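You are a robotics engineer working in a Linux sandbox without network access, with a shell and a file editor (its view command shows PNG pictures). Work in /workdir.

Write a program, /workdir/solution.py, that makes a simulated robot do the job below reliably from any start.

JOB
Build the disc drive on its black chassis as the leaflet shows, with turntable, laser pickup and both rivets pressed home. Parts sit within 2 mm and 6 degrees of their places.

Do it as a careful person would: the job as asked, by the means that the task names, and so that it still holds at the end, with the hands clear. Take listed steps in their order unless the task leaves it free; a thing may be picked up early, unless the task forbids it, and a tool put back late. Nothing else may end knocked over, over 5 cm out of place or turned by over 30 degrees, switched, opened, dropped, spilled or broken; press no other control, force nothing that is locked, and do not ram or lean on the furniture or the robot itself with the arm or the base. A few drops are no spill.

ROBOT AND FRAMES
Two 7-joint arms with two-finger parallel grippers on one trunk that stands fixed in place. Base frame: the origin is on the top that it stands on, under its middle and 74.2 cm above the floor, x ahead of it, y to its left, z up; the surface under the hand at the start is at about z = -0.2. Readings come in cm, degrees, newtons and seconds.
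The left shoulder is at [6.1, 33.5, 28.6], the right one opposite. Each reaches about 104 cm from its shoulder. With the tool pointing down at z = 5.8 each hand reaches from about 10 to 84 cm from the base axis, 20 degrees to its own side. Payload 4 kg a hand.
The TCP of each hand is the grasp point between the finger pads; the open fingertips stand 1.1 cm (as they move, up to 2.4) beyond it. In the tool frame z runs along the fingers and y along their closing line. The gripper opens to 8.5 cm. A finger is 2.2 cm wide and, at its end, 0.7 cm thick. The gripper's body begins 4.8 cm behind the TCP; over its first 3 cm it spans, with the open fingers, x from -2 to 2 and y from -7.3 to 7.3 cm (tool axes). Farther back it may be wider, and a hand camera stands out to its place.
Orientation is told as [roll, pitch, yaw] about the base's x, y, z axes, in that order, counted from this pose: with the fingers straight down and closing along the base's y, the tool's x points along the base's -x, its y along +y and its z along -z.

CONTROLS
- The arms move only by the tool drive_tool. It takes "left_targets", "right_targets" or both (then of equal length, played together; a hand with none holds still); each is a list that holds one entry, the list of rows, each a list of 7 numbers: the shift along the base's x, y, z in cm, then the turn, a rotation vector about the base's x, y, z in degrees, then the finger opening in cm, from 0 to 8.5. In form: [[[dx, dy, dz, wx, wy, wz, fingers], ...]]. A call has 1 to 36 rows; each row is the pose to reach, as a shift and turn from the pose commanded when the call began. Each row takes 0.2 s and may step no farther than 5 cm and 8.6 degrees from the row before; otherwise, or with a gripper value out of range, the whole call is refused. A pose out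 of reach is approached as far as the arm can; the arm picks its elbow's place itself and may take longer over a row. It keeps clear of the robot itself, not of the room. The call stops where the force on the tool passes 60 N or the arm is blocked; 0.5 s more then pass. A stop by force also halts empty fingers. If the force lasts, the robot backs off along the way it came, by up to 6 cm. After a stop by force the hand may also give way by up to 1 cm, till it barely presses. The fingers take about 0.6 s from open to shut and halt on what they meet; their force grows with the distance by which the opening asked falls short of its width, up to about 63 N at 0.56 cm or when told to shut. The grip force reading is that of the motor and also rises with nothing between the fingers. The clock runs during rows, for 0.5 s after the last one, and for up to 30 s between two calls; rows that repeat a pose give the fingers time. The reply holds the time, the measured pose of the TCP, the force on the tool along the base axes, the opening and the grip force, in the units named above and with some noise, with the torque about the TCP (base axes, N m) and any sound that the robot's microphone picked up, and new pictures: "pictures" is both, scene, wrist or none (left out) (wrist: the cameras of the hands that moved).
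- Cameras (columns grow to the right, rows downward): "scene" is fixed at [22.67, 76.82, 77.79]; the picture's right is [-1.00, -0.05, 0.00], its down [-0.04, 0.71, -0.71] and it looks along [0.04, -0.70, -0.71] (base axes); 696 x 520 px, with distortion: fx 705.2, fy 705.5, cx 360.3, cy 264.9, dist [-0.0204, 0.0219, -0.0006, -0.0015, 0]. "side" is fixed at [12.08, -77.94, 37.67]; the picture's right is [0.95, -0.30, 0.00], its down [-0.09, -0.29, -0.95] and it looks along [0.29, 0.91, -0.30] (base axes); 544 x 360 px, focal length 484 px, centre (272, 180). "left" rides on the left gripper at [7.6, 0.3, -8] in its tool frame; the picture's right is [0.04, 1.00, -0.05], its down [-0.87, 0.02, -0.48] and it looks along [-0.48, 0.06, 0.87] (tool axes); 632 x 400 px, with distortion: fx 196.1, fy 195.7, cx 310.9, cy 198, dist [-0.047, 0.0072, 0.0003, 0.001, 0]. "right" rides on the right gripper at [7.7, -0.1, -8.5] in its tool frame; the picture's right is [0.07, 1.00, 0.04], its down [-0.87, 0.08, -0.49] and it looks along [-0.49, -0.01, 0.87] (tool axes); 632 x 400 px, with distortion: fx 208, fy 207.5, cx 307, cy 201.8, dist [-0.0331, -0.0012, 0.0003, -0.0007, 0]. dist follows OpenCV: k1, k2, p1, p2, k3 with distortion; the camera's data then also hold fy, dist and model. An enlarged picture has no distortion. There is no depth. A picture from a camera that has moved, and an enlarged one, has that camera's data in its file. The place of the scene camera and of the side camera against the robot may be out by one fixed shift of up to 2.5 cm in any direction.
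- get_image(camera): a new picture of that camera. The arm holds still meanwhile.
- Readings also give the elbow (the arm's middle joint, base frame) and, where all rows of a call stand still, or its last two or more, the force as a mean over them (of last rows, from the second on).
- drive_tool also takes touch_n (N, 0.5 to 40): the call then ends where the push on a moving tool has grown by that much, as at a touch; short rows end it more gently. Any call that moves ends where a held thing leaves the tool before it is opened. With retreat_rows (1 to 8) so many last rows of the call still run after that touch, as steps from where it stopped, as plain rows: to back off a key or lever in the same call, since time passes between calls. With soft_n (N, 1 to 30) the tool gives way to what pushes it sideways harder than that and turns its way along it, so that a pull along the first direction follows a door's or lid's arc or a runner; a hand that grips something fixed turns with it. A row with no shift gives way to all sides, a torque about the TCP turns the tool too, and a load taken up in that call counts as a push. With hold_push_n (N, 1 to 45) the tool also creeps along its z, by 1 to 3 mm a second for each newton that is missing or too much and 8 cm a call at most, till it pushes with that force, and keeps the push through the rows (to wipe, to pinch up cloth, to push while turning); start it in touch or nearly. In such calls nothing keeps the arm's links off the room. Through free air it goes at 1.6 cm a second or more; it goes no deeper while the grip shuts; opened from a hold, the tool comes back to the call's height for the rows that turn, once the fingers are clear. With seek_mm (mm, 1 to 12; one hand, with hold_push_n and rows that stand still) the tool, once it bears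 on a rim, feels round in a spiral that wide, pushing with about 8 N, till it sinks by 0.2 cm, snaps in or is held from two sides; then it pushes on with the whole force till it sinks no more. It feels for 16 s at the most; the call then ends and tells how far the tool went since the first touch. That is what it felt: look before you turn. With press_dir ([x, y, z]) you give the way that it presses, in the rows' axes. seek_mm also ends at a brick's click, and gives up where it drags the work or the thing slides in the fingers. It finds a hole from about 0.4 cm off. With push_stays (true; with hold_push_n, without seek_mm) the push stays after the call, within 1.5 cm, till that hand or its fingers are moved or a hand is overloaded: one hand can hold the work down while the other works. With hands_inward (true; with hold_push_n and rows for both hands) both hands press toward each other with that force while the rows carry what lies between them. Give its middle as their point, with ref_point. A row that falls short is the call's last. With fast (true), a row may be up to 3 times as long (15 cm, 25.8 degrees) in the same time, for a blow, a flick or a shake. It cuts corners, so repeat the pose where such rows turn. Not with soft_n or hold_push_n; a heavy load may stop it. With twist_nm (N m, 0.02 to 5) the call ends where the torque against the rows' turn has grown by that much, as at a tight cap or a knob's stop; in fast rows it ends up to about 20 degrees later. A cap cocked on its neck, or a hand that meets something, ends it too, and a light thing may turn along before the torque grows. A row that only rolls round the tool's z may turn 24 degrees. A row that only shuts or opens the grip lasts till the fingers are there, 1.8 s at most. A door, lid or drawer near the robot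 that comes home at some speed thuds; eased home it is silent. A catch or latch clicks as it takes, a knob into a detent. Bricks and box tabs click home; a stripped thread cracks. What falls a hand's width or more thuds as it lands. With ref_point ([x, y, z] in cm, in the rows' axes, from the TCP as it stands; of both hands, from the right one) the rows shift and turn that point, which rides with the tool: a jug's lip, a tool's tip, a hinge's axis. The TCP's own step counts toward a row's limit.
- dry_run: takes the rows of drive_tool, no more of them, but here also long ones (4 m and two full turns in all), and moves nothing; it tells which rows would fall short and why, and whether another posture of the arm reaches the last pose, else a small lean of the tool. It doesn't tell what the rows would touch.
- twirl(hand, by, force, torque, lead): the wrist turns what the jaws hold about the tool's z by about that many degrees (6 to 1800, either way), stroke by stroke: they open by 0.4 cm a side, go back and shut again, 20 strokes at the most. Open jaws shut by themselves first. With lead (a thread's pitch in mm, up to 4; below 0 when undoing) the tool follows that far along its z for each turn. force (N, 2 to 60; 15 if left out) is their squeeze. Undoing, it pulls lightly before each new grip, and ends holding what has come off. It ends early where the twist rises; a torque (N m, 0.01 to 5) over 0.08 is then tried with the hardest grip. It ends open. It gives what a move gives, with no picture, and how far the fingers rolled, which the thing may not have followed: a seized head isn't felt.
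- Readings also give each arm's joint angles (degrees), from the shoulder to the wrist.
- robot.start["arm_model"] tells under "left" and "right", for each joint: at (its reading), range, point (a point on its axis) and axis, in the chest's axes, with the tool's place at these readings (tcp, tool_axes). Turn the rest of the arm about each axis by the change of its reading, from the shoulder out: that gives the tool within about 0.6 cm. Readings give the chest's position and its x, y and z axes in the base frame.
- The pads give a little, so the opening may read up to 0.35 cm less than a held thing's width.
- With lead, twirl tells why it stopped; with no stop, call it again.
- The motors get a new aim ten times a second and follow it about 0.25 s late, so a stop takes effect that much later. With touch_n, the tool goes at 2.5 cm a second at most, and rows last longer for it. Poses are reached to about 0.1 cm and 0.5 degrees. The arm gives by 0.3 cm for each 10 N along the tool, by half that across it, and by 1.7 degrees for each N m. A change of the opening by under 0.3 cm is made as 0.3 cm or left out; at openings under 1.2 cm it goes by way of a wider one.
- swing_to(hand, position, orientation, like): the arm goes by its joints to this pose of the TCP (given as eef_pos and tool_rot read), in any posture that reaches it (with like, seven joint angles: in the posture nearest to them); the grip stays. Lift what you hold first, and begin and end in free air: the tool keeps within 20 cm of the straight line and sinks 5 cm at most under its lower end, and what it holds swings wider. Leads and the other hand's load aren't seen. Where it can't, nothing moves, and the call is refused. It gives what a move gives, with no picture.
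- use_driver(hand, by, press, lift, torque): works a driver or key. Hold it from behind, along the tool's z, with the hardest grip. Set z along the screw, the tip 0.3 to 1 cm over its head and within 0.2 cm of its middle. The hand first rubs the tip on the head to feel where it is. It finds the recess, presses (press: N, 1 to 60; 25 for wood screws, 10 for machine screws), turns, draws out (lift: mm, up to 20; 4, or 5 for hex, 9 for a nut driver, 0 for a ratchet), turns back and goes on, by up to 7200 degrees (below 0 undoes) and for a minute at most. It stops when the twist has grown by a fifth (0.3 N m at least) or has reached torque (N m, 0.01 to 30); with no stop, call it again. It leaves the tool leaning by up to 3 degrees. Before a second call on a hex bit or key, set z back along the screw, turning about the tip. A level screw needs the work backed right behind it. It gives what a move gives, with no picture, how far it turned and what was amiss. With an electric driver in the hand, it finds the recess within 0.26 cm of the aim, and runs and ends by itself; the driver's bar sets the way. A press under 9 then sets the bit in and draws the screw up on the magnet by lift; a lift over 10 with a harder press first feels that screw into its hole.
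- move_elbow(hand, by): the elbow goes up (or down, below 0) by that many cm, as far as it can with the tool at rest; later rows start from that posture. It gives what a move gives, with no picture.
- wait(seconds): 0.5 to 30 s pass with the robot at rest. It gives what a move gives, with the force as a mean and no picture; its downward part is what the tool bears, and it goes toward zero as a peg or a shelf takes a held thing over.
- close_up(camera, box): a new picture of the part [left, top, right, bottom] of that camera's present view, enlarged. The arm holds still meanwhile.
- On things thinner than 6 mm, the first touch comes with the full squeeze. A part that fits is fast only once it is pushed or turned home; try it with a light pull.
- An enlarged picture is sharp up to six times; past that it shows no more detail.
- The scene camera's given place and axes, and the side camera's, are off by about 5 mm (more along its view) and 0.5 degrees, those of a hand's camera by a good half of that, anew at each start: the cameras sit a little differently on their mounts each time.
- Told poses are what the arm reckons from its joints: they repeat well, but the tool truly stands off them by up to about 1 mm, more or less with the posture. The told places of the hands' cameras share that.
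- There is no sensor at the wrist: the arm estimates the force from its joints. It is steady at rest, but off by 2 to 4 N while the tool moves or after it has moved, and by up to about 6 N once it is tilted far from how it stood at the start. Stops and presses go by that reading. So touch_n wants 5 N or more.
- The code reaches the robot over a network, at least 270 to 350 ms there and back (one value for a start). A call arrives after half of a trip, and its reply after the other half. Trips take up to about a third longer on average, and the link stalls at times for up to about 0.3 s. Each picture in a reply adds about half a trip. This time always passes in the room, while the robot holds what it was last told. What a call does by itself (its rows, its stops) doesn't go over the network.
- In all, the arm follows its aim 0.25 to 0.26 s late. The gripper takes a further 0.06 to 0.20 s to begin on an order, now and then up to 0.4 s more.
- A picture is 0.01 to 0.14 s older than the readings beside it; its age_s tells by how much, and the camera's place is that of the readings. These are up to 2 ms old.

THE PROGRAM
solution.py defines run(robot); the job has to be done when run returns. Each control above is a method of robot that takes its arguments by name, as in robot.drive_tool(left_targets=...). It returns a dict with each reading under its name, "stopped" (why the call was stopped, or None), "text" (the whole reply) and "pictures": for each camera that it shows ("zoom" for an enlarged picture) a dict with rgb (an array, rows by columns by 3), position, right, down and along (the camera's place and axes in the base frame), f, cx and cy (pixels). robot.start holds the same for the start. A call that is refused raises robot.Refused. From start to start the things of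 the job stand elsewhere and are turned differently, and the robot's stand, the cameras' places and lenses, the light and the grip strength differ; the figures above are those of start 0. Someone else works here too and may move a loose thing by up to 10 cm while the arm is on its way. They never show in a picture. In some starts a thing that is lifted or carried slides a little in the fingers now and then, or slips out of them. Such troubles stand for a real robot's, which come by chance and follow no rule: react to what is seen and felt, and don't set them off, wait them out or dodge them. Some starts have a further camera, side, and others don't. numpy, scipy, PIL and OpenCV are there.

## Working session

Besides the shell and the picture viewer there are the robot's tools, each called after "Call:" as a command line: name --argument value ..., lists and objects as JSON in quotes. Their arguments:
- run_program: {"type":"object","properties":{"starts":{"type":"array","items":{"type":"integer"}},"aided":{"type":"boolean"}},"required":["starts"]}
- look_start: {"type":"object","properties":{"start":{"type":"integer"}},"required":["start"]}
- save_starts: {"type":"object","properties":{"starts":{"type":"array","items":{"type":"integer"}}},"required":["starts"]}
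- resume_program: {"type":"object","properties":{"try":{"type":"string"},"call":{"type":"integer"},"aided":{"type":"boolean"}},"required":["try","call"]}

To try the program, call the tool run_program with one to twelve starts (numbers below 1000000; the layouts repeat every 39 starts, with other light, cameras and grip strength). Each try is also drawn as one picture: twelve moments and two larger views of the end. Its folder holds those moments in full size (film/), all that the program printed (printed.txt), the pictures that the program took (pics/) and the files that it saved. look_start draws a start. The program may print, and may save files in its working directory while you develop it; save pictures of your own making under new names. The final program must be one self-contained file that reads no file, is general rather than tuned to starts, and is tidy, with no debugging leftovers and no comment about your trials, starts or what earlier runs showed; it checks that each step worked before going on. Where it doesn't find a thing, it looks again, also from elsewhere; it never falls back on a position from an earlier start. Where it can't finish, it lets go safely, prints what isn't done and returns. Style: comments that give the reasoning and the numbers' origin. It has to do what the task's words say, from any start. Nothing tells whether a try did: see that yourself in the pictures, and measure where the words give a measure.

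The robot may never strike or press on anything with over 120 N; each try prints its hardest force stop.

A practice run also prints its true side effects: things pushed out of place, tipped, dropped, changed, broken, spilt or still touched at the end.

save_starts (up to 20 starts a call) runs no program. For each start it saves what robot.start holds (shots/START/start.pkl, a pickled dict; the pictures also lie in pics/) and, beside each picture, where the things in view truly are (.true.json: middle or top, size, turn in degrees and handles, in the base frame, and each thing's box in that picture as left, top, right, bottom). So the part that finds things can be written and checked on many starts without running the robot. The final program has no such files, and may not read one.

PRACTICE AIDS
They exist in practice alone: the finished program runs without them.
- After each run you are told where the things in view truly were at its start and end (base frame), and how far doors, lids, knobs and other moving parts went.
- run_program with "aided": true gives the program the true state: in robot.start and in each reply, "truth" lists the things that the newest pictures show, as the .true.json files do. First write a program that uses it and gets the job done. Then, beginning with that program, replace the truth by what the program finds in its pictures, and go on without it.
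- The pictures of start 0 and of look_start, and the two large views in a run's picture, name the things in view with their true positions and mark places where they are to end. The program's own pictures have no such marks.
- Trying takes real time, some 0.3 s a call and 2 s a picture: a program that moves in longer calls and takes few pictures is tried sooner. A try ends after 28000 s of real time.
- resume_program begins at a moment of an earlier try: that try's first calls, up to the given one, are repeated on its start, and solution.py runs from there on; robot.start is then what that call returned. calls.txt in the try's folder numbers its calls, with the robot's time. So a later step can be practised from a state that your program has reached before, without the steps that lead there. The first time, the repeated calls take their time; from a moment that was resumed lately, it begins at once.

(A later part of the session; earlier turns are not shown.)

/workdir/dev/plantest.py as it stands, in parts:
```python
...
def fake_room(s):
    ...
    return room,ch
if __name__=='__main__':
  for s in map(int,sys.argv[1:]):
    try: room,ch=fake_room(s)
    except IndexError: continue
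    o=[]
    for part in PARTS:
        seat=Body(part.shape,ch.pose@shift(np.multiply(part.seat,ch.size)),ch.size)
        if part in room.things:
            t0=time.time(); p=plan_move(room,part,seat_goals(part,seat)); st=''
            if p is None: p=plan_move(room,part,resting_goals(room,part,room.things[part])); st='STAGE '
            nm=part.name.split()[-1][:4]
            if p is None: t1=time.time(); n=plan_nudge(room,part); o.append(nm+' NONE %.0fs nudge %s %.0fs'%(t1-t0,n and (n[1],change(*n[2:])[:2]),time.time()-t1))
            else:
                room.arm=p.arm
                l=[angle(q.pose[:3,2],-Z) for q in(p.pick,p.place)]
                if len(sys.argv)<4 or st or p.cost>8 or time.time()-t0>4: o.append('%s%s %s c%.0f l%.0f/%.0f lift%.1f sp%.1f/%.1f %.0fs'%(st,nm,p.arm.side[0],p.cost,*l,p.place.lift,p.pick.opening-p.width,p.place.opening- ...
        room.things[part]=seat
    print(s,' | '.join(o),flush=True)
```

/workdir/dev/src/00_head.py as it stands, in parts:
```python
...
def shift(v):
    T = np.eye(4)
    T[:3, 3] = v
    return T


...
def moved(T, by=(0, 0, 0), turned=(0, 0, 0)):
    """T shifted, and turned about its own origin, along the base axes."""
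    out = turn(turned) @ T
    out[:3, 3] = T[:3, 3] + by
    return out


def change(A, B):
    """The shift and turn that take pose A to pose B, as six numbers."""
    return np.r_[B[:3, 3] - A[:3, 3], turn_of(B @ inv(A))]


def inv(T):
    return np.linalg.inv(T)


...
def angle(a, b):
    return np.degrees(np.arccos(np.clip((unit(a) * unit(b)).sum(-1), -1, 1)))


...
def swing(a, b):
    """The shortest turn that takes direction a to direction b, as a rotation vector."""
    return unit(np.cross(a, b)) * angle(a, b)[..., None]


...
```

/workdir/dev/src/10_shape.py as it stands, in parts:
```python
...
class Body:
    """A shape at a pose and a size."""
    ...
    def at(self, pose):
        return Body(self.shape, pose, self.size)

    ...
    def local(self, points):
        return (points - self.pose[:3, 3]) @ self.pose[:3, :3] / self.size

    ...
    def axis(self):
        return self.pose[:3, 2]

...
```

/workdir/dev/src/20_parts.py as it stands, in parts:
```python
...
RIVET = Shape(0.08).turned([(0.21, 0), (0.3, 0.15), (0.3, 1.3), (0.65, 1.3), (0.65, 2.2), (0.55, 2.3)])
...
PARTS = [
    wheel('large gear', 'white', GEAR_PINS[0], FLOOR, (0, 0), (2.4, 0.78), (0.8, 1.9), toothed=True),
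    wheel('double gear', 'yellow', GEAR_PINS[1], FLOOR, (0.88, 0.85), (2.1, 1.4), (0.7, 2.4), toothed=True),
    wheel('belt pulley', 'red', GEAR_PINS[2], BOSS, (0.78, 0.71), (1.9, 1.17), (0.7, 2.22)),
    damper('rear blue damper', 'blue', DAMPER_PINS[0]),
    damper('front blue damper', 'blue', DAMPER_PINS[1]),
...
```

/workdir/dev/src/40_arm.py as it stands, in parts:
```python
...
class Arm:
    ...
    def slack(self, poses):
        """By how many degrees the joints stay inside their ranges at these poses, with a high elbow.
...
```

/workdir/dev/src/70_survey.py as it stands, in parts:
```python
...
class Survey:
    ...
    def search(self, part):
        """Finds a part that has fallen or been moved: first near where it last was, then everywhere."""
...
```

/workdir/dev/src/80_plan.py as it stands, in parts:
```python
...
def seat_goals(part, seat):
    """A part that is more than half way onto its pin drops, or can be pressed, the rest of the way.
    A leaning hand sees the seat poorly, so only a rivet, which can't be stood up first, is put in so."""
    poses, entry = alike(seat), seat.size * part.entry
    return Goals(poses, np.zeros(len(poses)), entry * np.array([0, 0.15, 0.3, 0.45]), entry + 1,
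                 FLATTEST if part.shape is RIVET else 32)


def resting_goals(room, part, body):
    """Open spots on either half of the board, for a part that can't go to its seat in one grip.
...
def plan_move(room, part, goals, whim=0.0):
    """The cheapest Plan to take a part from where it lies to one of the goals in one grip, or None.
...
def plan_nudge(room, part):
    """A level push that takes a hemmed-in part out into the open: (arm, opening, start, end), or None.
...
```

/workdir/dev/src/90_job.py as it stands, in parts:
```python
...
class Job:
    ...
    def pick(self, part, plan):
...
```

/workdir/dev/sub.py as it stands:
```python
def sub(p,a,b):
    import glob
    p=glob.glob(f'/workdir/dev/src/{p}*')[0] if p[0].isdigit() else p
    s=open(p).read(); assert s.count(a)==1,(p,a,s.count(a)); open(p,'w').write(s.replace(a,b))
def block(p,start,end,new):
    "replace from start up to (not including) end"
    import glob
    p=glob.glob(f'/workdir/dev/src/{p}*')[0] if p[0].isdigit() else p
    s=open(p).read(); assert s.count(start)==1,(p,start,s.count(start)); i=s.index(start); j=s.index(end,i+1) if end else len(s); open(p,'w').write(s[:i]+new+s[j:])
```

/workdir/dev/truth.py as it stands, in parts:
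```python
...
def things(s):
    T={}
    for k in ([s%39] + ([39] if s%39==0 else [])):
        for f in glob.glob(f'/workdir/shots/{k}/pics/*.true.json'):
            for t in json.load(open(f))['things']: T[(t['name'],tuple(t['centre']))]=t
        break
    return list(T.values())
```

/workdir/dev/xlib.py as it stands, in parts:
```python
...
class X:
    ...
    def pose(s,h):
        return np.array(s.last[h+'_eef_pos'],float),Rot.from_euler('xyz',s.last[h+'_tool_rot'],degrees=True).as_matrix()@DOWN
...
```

```bash
cd /workdir && cat > /tmp/e.py <<'E'
exec(open('dev/sub.py').read())
block('dev/plantest.py',"if __name__=='__main__':",None,'''if __name__=='__main__':
  import re
  for s in map(int,sys.argv[2:]):
    try: room,ch=fake_room(s)
    except IndexError: continue
    o=[]; t0=time.time()
    for part in PARTS:
        seat=Body(part.shape,ch.pose@shift(np.multiply(part.seat,ch.size)),ch.size)
        if part in room.things and re.search(sys.argv[1],part.name):
            st=part.name.split()[-1][:4]+' '
            for k in range(4):
                b=room.things[part]; p=plan_move(room,part,seat_goals(part,seat))
                if p: room.arm=p.arm; st+='%s c%.0f l%.0f/%.0f s%.0f'%(p.arm.side[0],p.cost,*[angle(q.pose[:3,2],-Z) for q in(p.pick,p.place)],p.arm.slack(p.place.pose)); break
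                p=plan_move(room,part,resting_goals(room,part,b))
                if p:
                    b=b.at(p.place.pose@inv(p.pick.pose)@b.pose); st+='S%s '%p.arm.side[0]; room.arm=p.arm
                    if part.shape is not RIVET and min(angle(b.axis,Z),angle(b.axis,-Z))<40: b=b.at(moved(b.pose,turned=swing(b.axis,np.sign(b.axis[2])*Z))); b=b.at(moved(b.pose,(ch.pose[2,3]-b.lowest)*Z))
                    room.things[part]=b; continue
                n=plan_nudge(room,part)
                if not n: st+='NONE at %s'%ch.local(b.middle); break
                st+='N '; room.things[part]=b.at(moved(b.pose,change(*n[2:])[:3]))
            else: st+='FAILED'
            o.append(st)
        room.things[part]=seat
    print(s,ch.pose[:2,3],' | '.join(o),'%.0fs'%(time.time()-t0),flush=True)
''')
E
python3 /tmp/e.py; export OMP_NUM_THREADS=1; (timeout 570 python3 dev/plantest.py rivet $(seq 0 2 38) > /tmp/a.txt 2>&1 &); timeout 570 python3 dev/plantest.py rivet $(seq 1 2 38) > /tmp/b.txt 2>&1; sleep 5; sort -n /tmp/a.txt /tmp/b.txt
```

```text
30 damp l c7 l0/0 lift0.0 sp1.0/1.0 6s | damp r c8 l30/30 lift0.0 sp1.0/1.0 5s | STAGE damp r c19 l15/30 lift0.3 sp1.0/1.0 25s | turn r c8 l15/15 lift0.0 sp1.0/1.0 4s | pick l c8 l0/0 lift0.0 sp1.0/1.0 3s | rive l c26 l15/75 lift0.6 sp1.0/1.0 7s | STAGE rive r c6 l0/0 lift0.0 sp1.0/1.0 4s
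0 [33.7  4.3] rive r c25 l15/75 s8 | rive l c24 l33/60 s3 14s
1 [33.9 -9.1] rive Sl Sl Sl Sl FAILED | rive r c24 l60/30 s4 25s
2 [ 35.8 -17.4] rive Sr Sr Sr r c25 l15/75 s4 | rive l c25 l15/75 s3 29s
3 [29.4  3.6] rive Sr l c26 l15/75 s6 | rive Sl Sl Sl Sl FAILED 28s
4 [32.5 -0.3] rive l c26 l15/75 s8 | rive r c20 l60/30 s15 9s
5 [30.5 -3.1] rive r c18 l75/15 s30 | rive Sr Sr Sr l c25 l15/75 s3 28s
6 [ 35.3 -15.5] rive r c24 l15/75 s4 | rive N l c29 l15/75 s3 29s
7 [36.2  2.3] rive r c23 l15/75 s11 | rive Sr l c23 l15/75 s2 20s
8 [35.7 -1.7] rive Sl r c23 l15/75 s9 | rive Sr r c20 l15/75 s3 20s
9 [35.9 -1.3] rive Sr r c22 l15/75 s9 | rive Sl r c28 l15/75 s3 17s
10 [ 37.2 -14.7] rive r c23 l60/30 s23 | rive N NONE at [-14.29 -16.23   0.1 ] 41s
11 [34.3  6.3] rive Sr Sr Sr Sr FAILED | rive Sr Sr Sr Sr FAILED 30s
12 [35.8 -3.3] rive N r c23 l15/75 s8 | rive Sr r c21 l60/30 s8 37s
14 [31.6 -4.9] rive r c22 l15/75 s6 | rive l c23 l15/75 s3 14s
15 [35.8 -0.5] rive l c19 l15/75 s9 | rive r c27 l15/75 s3 9s
16 [33.3  0.2] rive Sr r c24 l15/75 s10 | rive Sr l c22 l15/75 s3 22s
17 [ 33.7 -10.2] rive Sr r c23 l15/75 s6 | rive l c24 l15/75 s4 15s
18 [36.2 -1.9] rive Sr r c23 l15/75 s9 | rive Sr r c23 l15/75 s3 18s
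20 [34.8  3.8] rive Sr Sr Sr Sr FAILED | rive Sr Sr Sr Sr FAILED 56s
21 [35.9 -2.7] rive r c21 l15/75 s5 | rive r c21 l15/75 s5 8s
22 [35.8 -7.1] rive Sr r c23 l15/75 s6 | rive r c22 l15/75 s3 10s
23 [ 30.  -16.9] rive Sr Sr Sr Sr FAILED | rive Sr Sr Sr Sr FAILED 42s
24 [33.4 -4. ] rive l c27 l15/75 s8 | rive r c22 l60/30 s14 9s
25 [31.1  3.3] rive r c24 l41/60 s5 | rive Sr Sr Sr Sr FAILED 24s
26 [ 35.8 -17.5] rive r c26 l15/75 s5 | rive l c28 l15/75 s3 7s
27 [35.4 -1.3] rive r c23 l15/75 s9 | rive r c25 l15/75 s3 10s
29 [ 35.8 -15.5] rive r c22 l15/75 s4 | rive NONE at [ 16.33 -17.02  -0.25] 21s
31 [ 35.1 -14.7] rive r c23 l15/75 s5 | rive l c26 l15/75 s7 8s
33 [ 35.6 -14.2] rive Sr l c25 l60/30 s14 | rive l c28 l15/75 s3 12s
35 [34.9 -5. ] rive Sl Sl Sl Sl FAILED | rive Sr r c26 l15/75 s2 22s
37 [ 36.6 -12.2] rive r c19 l15/75 s6 | rive Sr r c24 l30/60 s19 10s
```

```bash
cd /workdir && wc dev/src/*.py && ls dev runs | head -80
```

```text
   88   288  2176 dev/src/00_head.py
  170   885  7276 dev/src/10_shape.py
  156  1189  8731 dev/src/20_parts.py
  281  2000 15524 dev/src/30_vision.py
  259  1831 13527 dev/src/40_arm.py
  148  1039  8085 dev/src/50_room.py
  128   759  6625 dev/src/60_setup.py
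  178  1043  9323 dev/src/70_survey.py
  169  1415 10222 dev/src/80_plan.py
  325  1729 15822 dev/src/90_job.py
 1902 12178 97311 total
dev:
build.sh
cal.pkl
cal.py
ch.pkl
crop.py
det.py
detsum.py
ins
kin0.py
lg
lib.py
logmont.py
mont.py
parshapes.py
pics.py
plantest.py
shapefit.py
src
sub.py
sum.py
t.py
t2.py
trace.py
truth.py
x1.py
x2.py
xlib.py

runs:
003_start2
004_start3
005_start2
006_start3
007_start3
008_start1
008_start8
009_start39
009_start46
009_start48
009_start50
009_start51
009_start55
009_start57
009_start59
009_start61
009_start69
009_start71
009_start73
010_start0
010_start46
010_start61
011_start0
011_start46
011_start61
012_start1
012_start11
012_start12
012_start2
012_start20
012_start22
012_start3
012_start30
012_start4
012_start5
012_start6
012_start9
013_start5
014_start5
015_start9
```

```bash
cd /workdir && cat dev/src/80_plan.py
```

```text
# ------------------------------------------------------------------------------------------------
# Choosing a grip. Costs are on one rough scale, on which leaning the tool by 30 degrees costs 1.
# ------------------------------------------------------------------------------------------------

# Where a part may be let go: its poses and their costs, how far above them it may be released, from
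# what height it is lowered, and how far the tool may lean for that.
Goals = collections.namedtuple('Goals', 'poses costs lifts hover lean')
# Where the tool takes or leaves a part, and how far the fingers may open there.
Stance = collections.namedtuple('Stance', 'pose opening lift')
Plan = collections.namedtuple('Plan', 'cost arm width pick place')
FLATTEST = 81   # the lean at which the wrist comes down to the top
LIFT = 2.5      # how far a part is raised before it is carried off


def alike(body):
    """The poses in which a body looks as it does; a round one by steps, from that with a level y axis."""
    shape, middle = body.shape, shift(body.size * np.mean(body.shape.bounds, 0))
    turns = [np.eye(4)] + [middle @ turn(180 * (Y if shape.round else Z)) @ inv(middle)] * shape.twofold
    if shape.round:
        turns = [turn((heading(body.pose[2, :2]) + spin) * Z) @ T for T in turns for spin in range(0, 360, 15)]
    return body.pose @ np.array(turns)


def seat_goals(part, seat):
    """A part that is more than half way onto its pin drops, or can be pressed, the rest of the way.
    A leaning hand sees the seat poorly, so only a rivet, which can't be stood up first, is put in so."""
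    poses, entry = alike(seat), seat.size * part.entry
    return Goals(poses, np.zeros(len(poses)), entry * np.array([0, 0.15, 0.3, 0.45]), entry + 1,
                 FLATTEST if part.shape is RIVET else 32)


def resting_goals(room, part, body):
    """Open spots on either half of the board, for a part that can't go to its seat in one grip.
    It should come out nearer to upright; a rivet can't stand on its point, so it is laid on its side."""
    poses, costs = [], []
    for side in (-1, 1):
        grid = room.things['board'].world([(side * x, y, 0) for x in range(14, 25) for y in range(-11, 8)])
        space = room.space(grid, part)
        spot = grid[np.argmax(np.minimum(space, body.radius + 6) - 0.01 * norm(grid - grid.mean(0)))]
        if space.max() < body.radius + 0.5:
            continue
        for yaw, tilt, axis in itertools.product(range(0, 360, 30), range(-150, 181, 30), (Y,) if part.shape.round else (X, Y)):
            lying = body.at(turn(yaw * Z) @ turn(tilt * axis))
            poses.append(moved(lying.pose, spot - (*lying.middle[:2], lying.lowest)))
            tilt = min(abs(tilt), 180 - abs(tilt)) if part.shape is DAMPER else abs(tilt)
            costs.append(0.15 * abs(tilt - 90 * (part.shape is RIVET)))
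    return Goals(np.reshape(poses, (-1, 4, 4)), np.array(costs), (0, 0.3, 0.7), 1.7, FLATTEST)


def grips(hold, size, pitch):
    """Tool poses in a part's frame that take a hold, pitched about the closing line: (cost, pose).
    The less of the hold's length lies well on the pads, the more it costs."""
    frame = moved(hold.frame, (size - 1) * hold.frame[:3, 3]) @ turn(pitch * Y) @ DOWN
    line = np.outer(np.linspace(-0.48, 0.48, 25) * size * hold.length, hold.frame[:3, 2] @ frame[:3, :3])
    found = []
    for aside, depth in itertools.product((0, -0.45, 0.45, -0.85, 0.85), np.arange(0.1, 1.35, 0.1)):
        contact = size * hold.length * np.mean((abs(line[:, 0] + aside) < PAD_WIDTH / 2 - 0.08) & (line[:, 2] < depth - 0.12))
        if contact > 0.28:
            found.append((hold.cost + 2 / contact + abs(aside) + 0.1 / depth,
                          frame @ shift((-aside, 0, depth - fingertip(size * hold.width)))))
    return found


def posture_costs(arm, tools, flattest=FLATTEST):
    """The cost of leaning the tool and of nearing a joint's stop, at each pose and on the way up from it."""
    lean = angle(tools[:, :3, 2], -Z)
    slack = np.minimum(arm.slack(tools), arm.slack(shift(6 * Z) @ tools))
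    return np.where((lean < flattest) & (slack > 2), (lean / 30) ** 2 + 0.2 * np.maximum(15 - slack, 0), np.inf)


def stances(room, arm, part, width, tools, costs, lifts=(0,)):
    """Adds the cost of a tight spot to that of each tool pose, and gives each its Stance. To gain
    room the fingers may open less, or stay higher."""
    totals, chosen = np.full(len(tools), np.inf), {}
    for extra, spare, lift in sorted((6 * lift + 3 * (1 - spare), spare, lift) for spare in (1, 0.5) for lift in lifts):
        todo = np.flatnonzero(costs + extra < np.minimum(totals, totals.min(initial=np.inf) + 1))
        if len(todo):
            shut = hand_balls(width, arm.mount)
            balls = np.r_[hand_balls(width + spare, arm.mount), shut[shut[:, 2] > fingertip(width) - 0.5]]
            gaps = room.clearances(balls, shift(lift * Z) @ tools[todo], part, far=0.3).min(1)
            for i, total in zip(todo, costs[todo] + extra + np.where(gaps > 0.06, 60 * (0.3 - gaps) ** 2, np.inf)):
                if total < totals[i]:
                    totals[i], chosen[i] = total, Stance(tools[i], width + spare, lift)
    return totals, chosen


def poised(tool):
    """The pose from which the fingers come down on a part: above it, and along the pads' faces."""
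    closing = tool[:3, 1]
    return moved(tool, 2.2 * unit(Z - closing * closing[2]))


def plan_move(room, part, goals, whim=0.0):
    """The cheapest Plan to take a part from where it lies to one of the goals in one grip, or None.

    Grips are tried in the order of what they cost at least. whim shakes up that order after a failure.
    """
    body, choices, dice = room.things[part], [], np.random.default_rng()
    lying = alike(body)
    handicap = {arm: 1.5 * (arm is not room.arm) + 3 * whim * dice.random() for arm in room.arms}
    for hold, pitch in itertools.product(part.holds, range(0 if part.shape.round else -165, 181, 15)):
        family = grips(hold, body.size, pitch)
        for arm, flip in itertools.product(room.arms, (np.eye(4), turn(180 * Z)) if family else ()):
            picks, places = lying @ family[0][1] @ flip, goals.poses @ family[0][1] @ flip
            pairs = ((posture_costs(arm, picks) + 0.2 * arm.effort(picks) + whim * dice.random(len(picks)))[:, None]
                     + posture_costs(arm, places, goals.lean) + goals.costs + 0.4 * arm.effort(places, picks[:, None]) + handicap[arm])
            least = pairs.min(initial=np.inf)
            choices += [(least + cost, cost, pairs, arm, body.size * hold.width, grip @ flip) for cost, grip in family]
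    best = Plan(np.inf, *[None] * 4)
    for least, cost, pairs, arm, width, grip in sorted(choices, key=lambda choice: choice[0]):
        if least >= best.cost - 0.7:
            break
        balls = hand_balls(width + 0.4, arm.mount)
        if (body.distance(apply(body.pose @ grip, balls[:, :3])) - balls[:, 3]).min() < 0.12:
            continue
        costs = np.where(pairs + cost < best.cost, pairs + cost, np.inf)
        totals, picks = stances(room, arm, part, width, lying @ grip, costs.min(1))
        i = totals.argmin()
        if totals[i] >= best.cost:
            continue
        totals, places = stances(room, arm, part, width, goals.poses @ grip, costs[i] - costs[i].min() + totals[i], goals.lifts)
        j = totals.argmin()
        if totals[j] >= best.cost:
            continue
        # A way that is barred for one grip is barred for its whole family, which shares pairs.
        if room.route(arm, arm.command, poised(picks[i].pose), hand_balls(picks[i].opening, arm.mount)) is None:
            pairs[i] = np.inf
        elif room.route(arm, moved(picks[i].pose, LIFT * Z), moved(places[j].pose, goals.hover * Z),
                        np.r_[balls, skin(body.at(inv(grip)))], part) is None:
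            pairs[i, j] = np.inf
        else:
            best = Plan(totals[j], arm, width, picks[i], places[j])
    return best if best.arm else None


def plan_nudge(room, part):
    """A level push that takes a hemmed-in part out into the open: (arm, opening, start, end), or None.
    The inside of one finger pushes; where there is room, the other keeps the part from rolling on."""
    body, choices = room.things[part], []
    for way, stroke in itertools.product(np.pad(circle(24), ((0, 0), (0, 1))), (2, 4, 6, 9)):
        path = np.array([shift(far * way) for far in np.arange(0, stroke + 0.1, 0.5)])
        gaps = room.clearances(skin(body), shift(0.3 * Z) @ path, part).min(1)
        before, after = room.space(body.middle + np.outer((0, stroke), way), part) - body.radius
        if gaps.min() < min(gaps[0], 0) - 0.15 or after < min(before + 0.5, 2):
            continue
        extent = (body.world(body.shape.points) - body.middle) @ way
        openings = min(np.ptp(extent) + 0.7, WIDEST), WIDEST
        for arm, opening, aside, yaw in itertools.product(room.arms, openings, (0, -0.45, 0.45, -0.9, 0.9), (-90, 90)):
            place = np.r_[body.middle[:2], body.lowest + 0.3 + fingertip(opening)] + (extent.min() - 0.3 + opening / 2) * way
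            tools = path @ shift(place) @ turn((heading(way) + yaw) * Z) @ DOWN @ shift(aside * X)
            cost = 0.2 * stroke - 2 * min(after, 3) + 2 * abs(aside) + 0.3 * opening + posture_costs(arm, tools[[0, -1]]).sum()
            choices.append((cost, arm, opening, tools))
    for cost, arm, opening, tools in sorted(choices, key=lambda choice: choice[0]):
        balls = hand_balls(opening, arm.mount)
        if (cost < np.inf and room.clearances(balls, tools, part, far=0.3).min() > 0.08
                and room.route(arm, arm.command, poised(tools[0]), balls) is not None):
            return arm, opening, tools[0], tools[-1]
    return None


def plan_release(room, part, width, goals):
    """The best Stance in which to leave the part that the hand at work holds, or None."""
    arm = room.arm
    tools = goals.poses @ inv(arm.held.pose)
    costs = posture_costs(arm, tools) + goals.costs + arm.effort(tools)
    totals, places = stances(room, arm, part, width, tools, costs, goals.lifts)
    return places[totals.argmin()] if places else None
```

```bash
cd /workdir && cat dev/src/90_job.py
```

```text
# ------------------------------------------------------------------------------------------------
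# The job
# ------------------------------------------------------------------------------------------------

TOUCH = 7       # the force reading is off by up to 4 N on the move
PRESSES = 12, 22, 32, 41, 50    # push fits take up to about 36 N; the arm stops by itself at 60
FAILURES = 7    # how often a part may go wrong before the job is given up
# How a part may have moved in the fingers: as they shut on it; and since then not at all, by sliding
# up or down, or also by turning.
ON_GRIPPING = (0.15, 0.15, 0.003, 0.1, 0.1, 3), (0.2, 0.2, 0.03, 4, 4, 4)
ON_THE_WAY = (0.003, 0.003, 0.003, 0.03, 0.03, 0.1), (0.003, 0.003, 0.5, 0.03, 0.03, 0.1), (0.05, 0.05, 0.2, 6, 6, 6)


class Job:
    def __init__(self, room):
        self.room, self.survey = room, Survey(room)
        self.size = room.things['chassis'].size

    # Seats

    def seat(self, part):
        return Body(part.shape, self.room.things['chassis'].pose @ shift(self.size * np.array(part.seat)), self.size)

    def seat_for(self, part, body):
        """The body in its seat, turned no more than it needs to be."""
        seat = self.seat(part)
        if not part.shape.round:
            return body.at(min(alike(seat), key=lambda pose: norm(change(body.pose, pose)[3:])))
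        end = np.sign(body.axis[2]) if part.shape.twofold else 1
        upright = body.at(moved(body.pose, turned=swing(body.axis, end * Z)))
        return body.at(moved(upright.pose, seat.middle - upright.middle))

    def off_seat(self, part, body):
        """How far a body is beside its seat, above it and turned from it."""
        goal = self.seat_for(part, body)
        off = body.middle - goal.middle
        return norm(off[:2]), off[2], norm(change(goal.pose, body.pose)[3:])

    def on_pin(self, part, body):
        aside, above, turned = self.off_seat(part, body)
        return aside < 0.25 and turned < 12 and -0.35 < above < 0.8 * self.size * part.entry

    # Looking

    def refit_chassis(self, part):
        """Seen by the same camera from the same pose as the held part, so their errors cancel."""
        room, chassis = self.room, self.room.things['chassis']
        picture = room.see(self.seat(part).middle, 9, 'chassis')
        picture.blockers.append(room.arm.load)
        found = fit([picture], chassis, (0.3, 0.3, 0.1, 0.1, 0.1, 1), 0.25)
        dbg('chassis', found.match, found.score, change(chassis.pose, found.body.pose))
        show(picture, found.body)
        if found.match < 0.3:
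            raise Trouble("the chassis isn't where it was")
        room.things['chassis'] = found.body

    def in_hand(self, part, freedoms):
        """Measures how the part sits in the fingers. A wider freedom is used only if it fits clearly better."""
        arm, best = self.room.arm, None
        picture = self.room.see_part(part, arm.load)
        expected = arm.load
        for freedom in freedoms:
            found = refit(picture, expected, freedom, (0, -0.45, 0.45, 0.9) if freedom[2] > 0.1 else (0,))
            dbg('in hand', found.match, found.rim, found.score, change(expected.pose, found.body.pose))
            if not best or found.match > 1.2 * best.match:
                best = found
        show(picture, best.body)
        if best.match < 0.25:
            raise Trouble("the %s doesn't show between the fingers" % part.name)
        arm.held = best.body.at(inv(arm.pose) @ best.body.pose)

    def behold(self, part):
        """Measures how a part sits on its pin, from where the hand is, or else from better places."""
        room, eyes = self.room, []
        goal = self.seat_for(part, room.things[part])
        for _ in range(3):
            if eyes:
                room.view_from(goal.middle, 16 + goal.radius, unlike=eyes + [goal.middle + Z])
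            picture = room.see_part(part, goal)
            eyes.append(picture.eye)
            found = refit(picture, goal, (0.01, 0.01, 0.5, 3, 3, 1), np.arange(0, 0.8 * part.entry, 0.4))
            dbg('behold', found.match, found.rim, found.score, change(goal.pose, found.body.pose))
            show(picture, found.body)
            if found.match > 0.42 and self.on_pin(part, found.body):
                room.things[part] = found.body
                return
        self.survey.lose(part, goal.middle)
        raise Trouble("the %s didn't stay in its seat" % part.name)

    # Handling

    def come_down(self, part, goal):
        arm = self.room.arm
        if arm.straight(goal, 0.3, touch_n=TOUCH) and not arm.near(goal, 0.15, 2):
            raise Trouble('the fingers met something on their way down to the %s' % part.name)

    def take_hold(self, part, plan):
        """0.4 less than its width holds a rigid part with 20 to 40 N. A damper gets only a few newtons:
        squeezed by a tenth, its hole is narrower than its pin."""
        arm = plan.arm
        squeezes, enough = ((0.12, 0.19, 0.3), 1.8) if part.soft else ((0.4, 0.7), 7)
        for squeeze in squeezes:
            arm.fingers(plan.width - squeeze)
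            dbg('gripped', plan.width, arm.width, arm.grip)
            if arm.grip > enough:
                return
            arm.fingers(plan.pick.opening)
        raise Trouble('the fingers missed the %s' % part.name)

    def pick(self, part, plan):
        room, arm, body = self.room, plan.arm, self.room.things[part]
        arm.fingers(plan.pick.opening)
        room.travel(arm, poised(plan.pick.pose))
        picture = room.see_part(part, body)
        found = fit([picture], body, (0.2, 0.2, 0.005, 0.1, 0.1, 1), 0.25)
        dbg('before grip', found.match, found.rim, found.score, change(body.pose, found.body.pose))
        show(picture, found.body)
        if found.match < 0.3:
            self.survey.lose(part, body.middle)
            raise Trouble("the %s isn't where it was" % part.name)
        room.things[part] = found.body
        goal = found.body.pose @ inv(body.pose) @ plan.pick.pose
        if not arm.near(poised(goal), 0.2 * (plan.pick.opening - plan.width), 1):
            arm.settle(poised(goal), 0.1)
        self.come_down(part, goal)
        self.take_hold(part, plan)
        arm.held = body.at(inv(arm.pose) @ room.things.pop(part).pose)
        self.in_hand(part, ON_GRIPPING)
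        arm.straight(moved(arm.pose, LIFT * Z), 1)

    def let_go(self, part, opening):
        arm = self.room.arm
        self.room.things[part], arm.held = arm.load, None
        arm.fingers(opening)
        arm.straight(moved(arm.pose, 3.5 * Z), 1.2)

    def set_down(self, part, goals, place):
        room, arm = self.room, self.room.arm
        room.travel(arm, moved(place.pose, goals.hover * Z))
        arm.straight(moved(place.pose, place.lift * Z), 0.2, touch_n=TOUCH)
        self.let_go(part, place.opening)
        self.survey.lost_at[part] = room.things[part].middle

    def nudge(self, part):
        room = self.room
        push = plan_nudge(room, part)
        if not push:
            raise Trouble("the fingers can't get at the %s" % part.name)
        arm, opening, start, end = push
        dbg('nudge', arm.side, opening, change(start, end))
        arm.fingers(opening)
        room.travel(arm, poised(start))
        self.come_down(part, start)
        arm.straight(end, 0.4, touch_n=TOUCH)
        self.survey.lose(part, room.things[part].middle + change(start, arm.pose)[:3])
        arm.straight(moved(arm.pose, 3.5 * Z - 0.3 * unit(change(start, end)[:3])), 1.2)

    def lower(self, part, goal, lift):
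        """Lowers the held part onto its pin, till lift above the tool's goal; tells whether it went on."""
        arm, entry = self.room.arm, self.size * part.entry
        if part.soft:   # its light grip slips before the arm feels anything, so the camera has to tell
            arm.straight(moved(goal, (entry - 0.85) * Z), 0.12, touch_n=TOUCH)
            self.in_hand(part, ON_THE_WAY)
            dbg('half', *self.off_seat(part, arm.load))
            if not self.on_pin(part, arm.load):
                return False
        arm.straight(moved(goal, lift * Z), 0.15, touch_n=TOUCH)
        dbg('down', change(goal, arm.pose), 'entry', entry, 'lift', lift)
        return arm.pose[2, 3] - goal[2, 3] < max(entry - 0.3, lift + 0.12)

    def insert(self, part, goals, place):
        """Lines the part up over its seat by sight and lowers it. If it comes to bear on the pin or the
        rim it is lined up afresh, and at last made to feel round for the way in."""
        room, arm, entry = self.room, self.room.arm, self.size * part.entry
        room.travel(arm, moved(place.pose, goals.hover * Z))
        for feel in False, False, not part.soft:
            self.in_hand(part, ON_THE_WAY)
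            self.refit_chassis(part)
            goal = self.seat_for(part, arm.load).pose @ inv(arm.held.pose)
            if norm(change(place.pose, goal)[3:]) > 12:
                raise Trouble('the %s has turned in the fingers' % part.name)
            arm.settle(moved(goal, (entry + 0.3) * Z), 0.05)
            # A part that was pushed up in the fingers doesn't take them deeper than was planned.
            entered = self.lower(part, goal, min(place.lift + max(place.pose[2, 3] - goal[2, 3] - 0.1, 0), entry / 2))
            if feel and not entered:
                arm.drive([arm.command] * 2, hold_push_n=10, seek_mm=3, press_dir=[0, 0, -1])
                dbg('sought', change(goal, arm.pose))
                self.in_hand(part, ON_THE_WAY)
                entered = self.on_pin(part, arm.load)
            if not arm.holding:
                raise Trouble('the %s slipped out' % part.name)
            if entered:
                return self.let_go(part, place.opening)
            arm.straight(moved(goal, goals.hover * Z), 0.6)
        raise Trouble("the %s doesn't go in" % part.name)

    def press(self, part, forces):
        """Presses the part down with the fingertips, harder each time till it snaps home.
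        Tells how far above its seat it then feels."""
        room, seat = self.room, self.seat(part)
        height, gap = self.size * np.array(part.face)
        top = moved(seat.pose, (height + fingertip(gap)) * Z)
        tools = np.array([top @ turn(yaw * Z) @ DOWN for yaw in range(0, 360, 15 if part.shape.round else 180)])
        arm = room.arm
        gaps = room.clearances(hand_balls(gap, arm.mount), tools, part, far=0.5).min(1)
        tool = tools[np.argmin(posture_costs(arm, tools) + arm.effort(tools) - 20 * gaps)]
        arm.fingers(gap)
        above = moved(tool, (self.size * part.entry + 0.5) * Z)
        room.travel(arm, above)
        arm.settle(above, 0.08)
        arm.straight(moved(tool, -0.2 * Z), 0.15, touch_n=TOUCH)
        dbg('touched', change(tool, arm.pose))
        # Under load the arm also bends away from its shoulder, and drags the part askew with 0.3 of the
        # force. A push that leans as much toward the shoulder comes out straight.
        way, snaps = -unit(Z + 0.3 * unit((tool[:3, 3] - arm.shoulder) * (1, 1, 0))), arm.snaps
        for force in forces:
            arm.drive([arm.command] * 4, hold_push_n=force, press_dir=way.tolist())
            if arm.snaps > snaps:
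                break
        dbg('pressed', change(tool, arm.pose), force)
        felt = arm.pose[2, 3] - tool[2, 3]
        arm.straight(moved(arm.command, -(0.06 * force + 0.3) * way), 1)    # as far as the arm gave way
        arm.straight(moved(arm.command, 3 * Z), 1.2)
        return felt

    # Steps

    def snaps(self):
        return sum(arm.snaps for arm in self.room.arms)

    def bring(self, part, whim):
        """Gets a part onto its pin. One that can't go there in one grip is first put down in the open,
        and one that can't be gripped is first pushed out of its corner."""
        room = self.room
        for _ in range(4):
            body = self.survey.inspect(part)
            dbg('lies', body.middle, angle(body.axis, Z), body.lowest - room.table)
            if self.on_pin(part, body):
                return
            for goals, put in ((seat_goals(part, self.seat(part)), self.insert),
                               (resting_goals(room, part, body), self.set_down)):
                plan = plan_move(room, part, goals, whim)
                if plan:
                    dbg('plan', put == self.insert, plan.cost, plan.arm.side, angle(plan.pick.pose[:3, 2], -Z), angle(plan.place.pose[:3, 2], -Z), plan.place.lift)
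                    self.pick(part, plan)
                    put(part, goals, plan.place)
                    if put == self.insert:
                        return self.behold(part)
                    break
            else:
                self.nudge(part)
        raise Trouble("the %s doesn't come to lie handily" % part.name)

    def send_home(self, part, snaps):
        """Takes a part that is on its pin all the way down. A push fit is home once it has been heard
        to snap; snaps is the count from before the part was touched."""
        if part.push_fit:
            self.press(part, PRESSES if self.snaps() == snaps else PRESSES[:2])
            self.behold(part)
            if self.snaps() == snaps:
                raise Trouble("the %s hasn't snapped home" % part.name)
        else:
            _, above, turned = self.off_seat(part, self.room.things[part])
            if (above > 0.2 or turned > 5) and self.press(part, PRESSES[:1]) > 0.2:
                raise Trouble("the %s doesn't go all the way down" % part.name)
        self.room.things[part] = self.seat_for(part, self.room.things[part])

    def recover(self, part):
        """Frees the hand after trouble: what it still holds is set down, what it lost is noted as lost."""
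        room, arm = self.room, self.room.arm
        if arm.held and arm.holding:
            arm.straight(moved(arm.pose, 3 * Z), 1)
            goals = resting_goals(room, part, arm.held)
            place = plan_release(room, part, arm.width + 0.2, goals)
            try:
                if place and arm.holding:
                    return self.set_down(part, goals, place)
            except Trouble:
                pass
        if arm.held:
            if arm.holding:
                arm.straight(moved(arm.pose, (room.table - arm.load.lowest) * Z), 0.4, touch_n=TOUCH)
            self.survey.lose(part, arm.load.middle)
            arm.held = None
        arm.fingers(arm.width + 0.5)
        if room.clearances(room.bulk(arm), arm.pose[None]).min() < 2:
            arm.straight(moved(arm.pose, 3 * Z), 1.5)

    def install(self, part):
        snaps = self.snaps()
        for failures in range(FAILURES):
            dbg('==', part.name, failures)
            try:
                if failures in (2, 5):      # something else may have been moved into the way
                    self.room.park()
                    self.survey.take_stock()
                self.bring(part, whim=min(failures, 2))
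                self.send_home(part, snaps)
                return self.survey.loose.remove(part)
            except Trouble as trouble:
                print('Trying again: %s.' % trouble)
                dbg('TROUBLE', trouble)
                self.recover(part)
        raise Trouble("the %s couldn't be fitted" % part.name)


def run(robot):
    room = Room(robot)
    loose = PARTS
    try:
        set_up(room)
        job = Job(room)
        loose = job.survey.loose
        job.survey.take_stock()
        for part in PARTS:
            job.install(part)
    except (Trouble, robot.Refused) as trouble:
        print('Stopped: %s.' % trouble)
    try:
        room.park()
    except (Trouble, robot.Refused) as trouble:
        print('Not parked: %s.' % trouble)
    print('Not done: %s.' % ', '.join(part.name for part in loose) if loose else 'The drive is built.')
```

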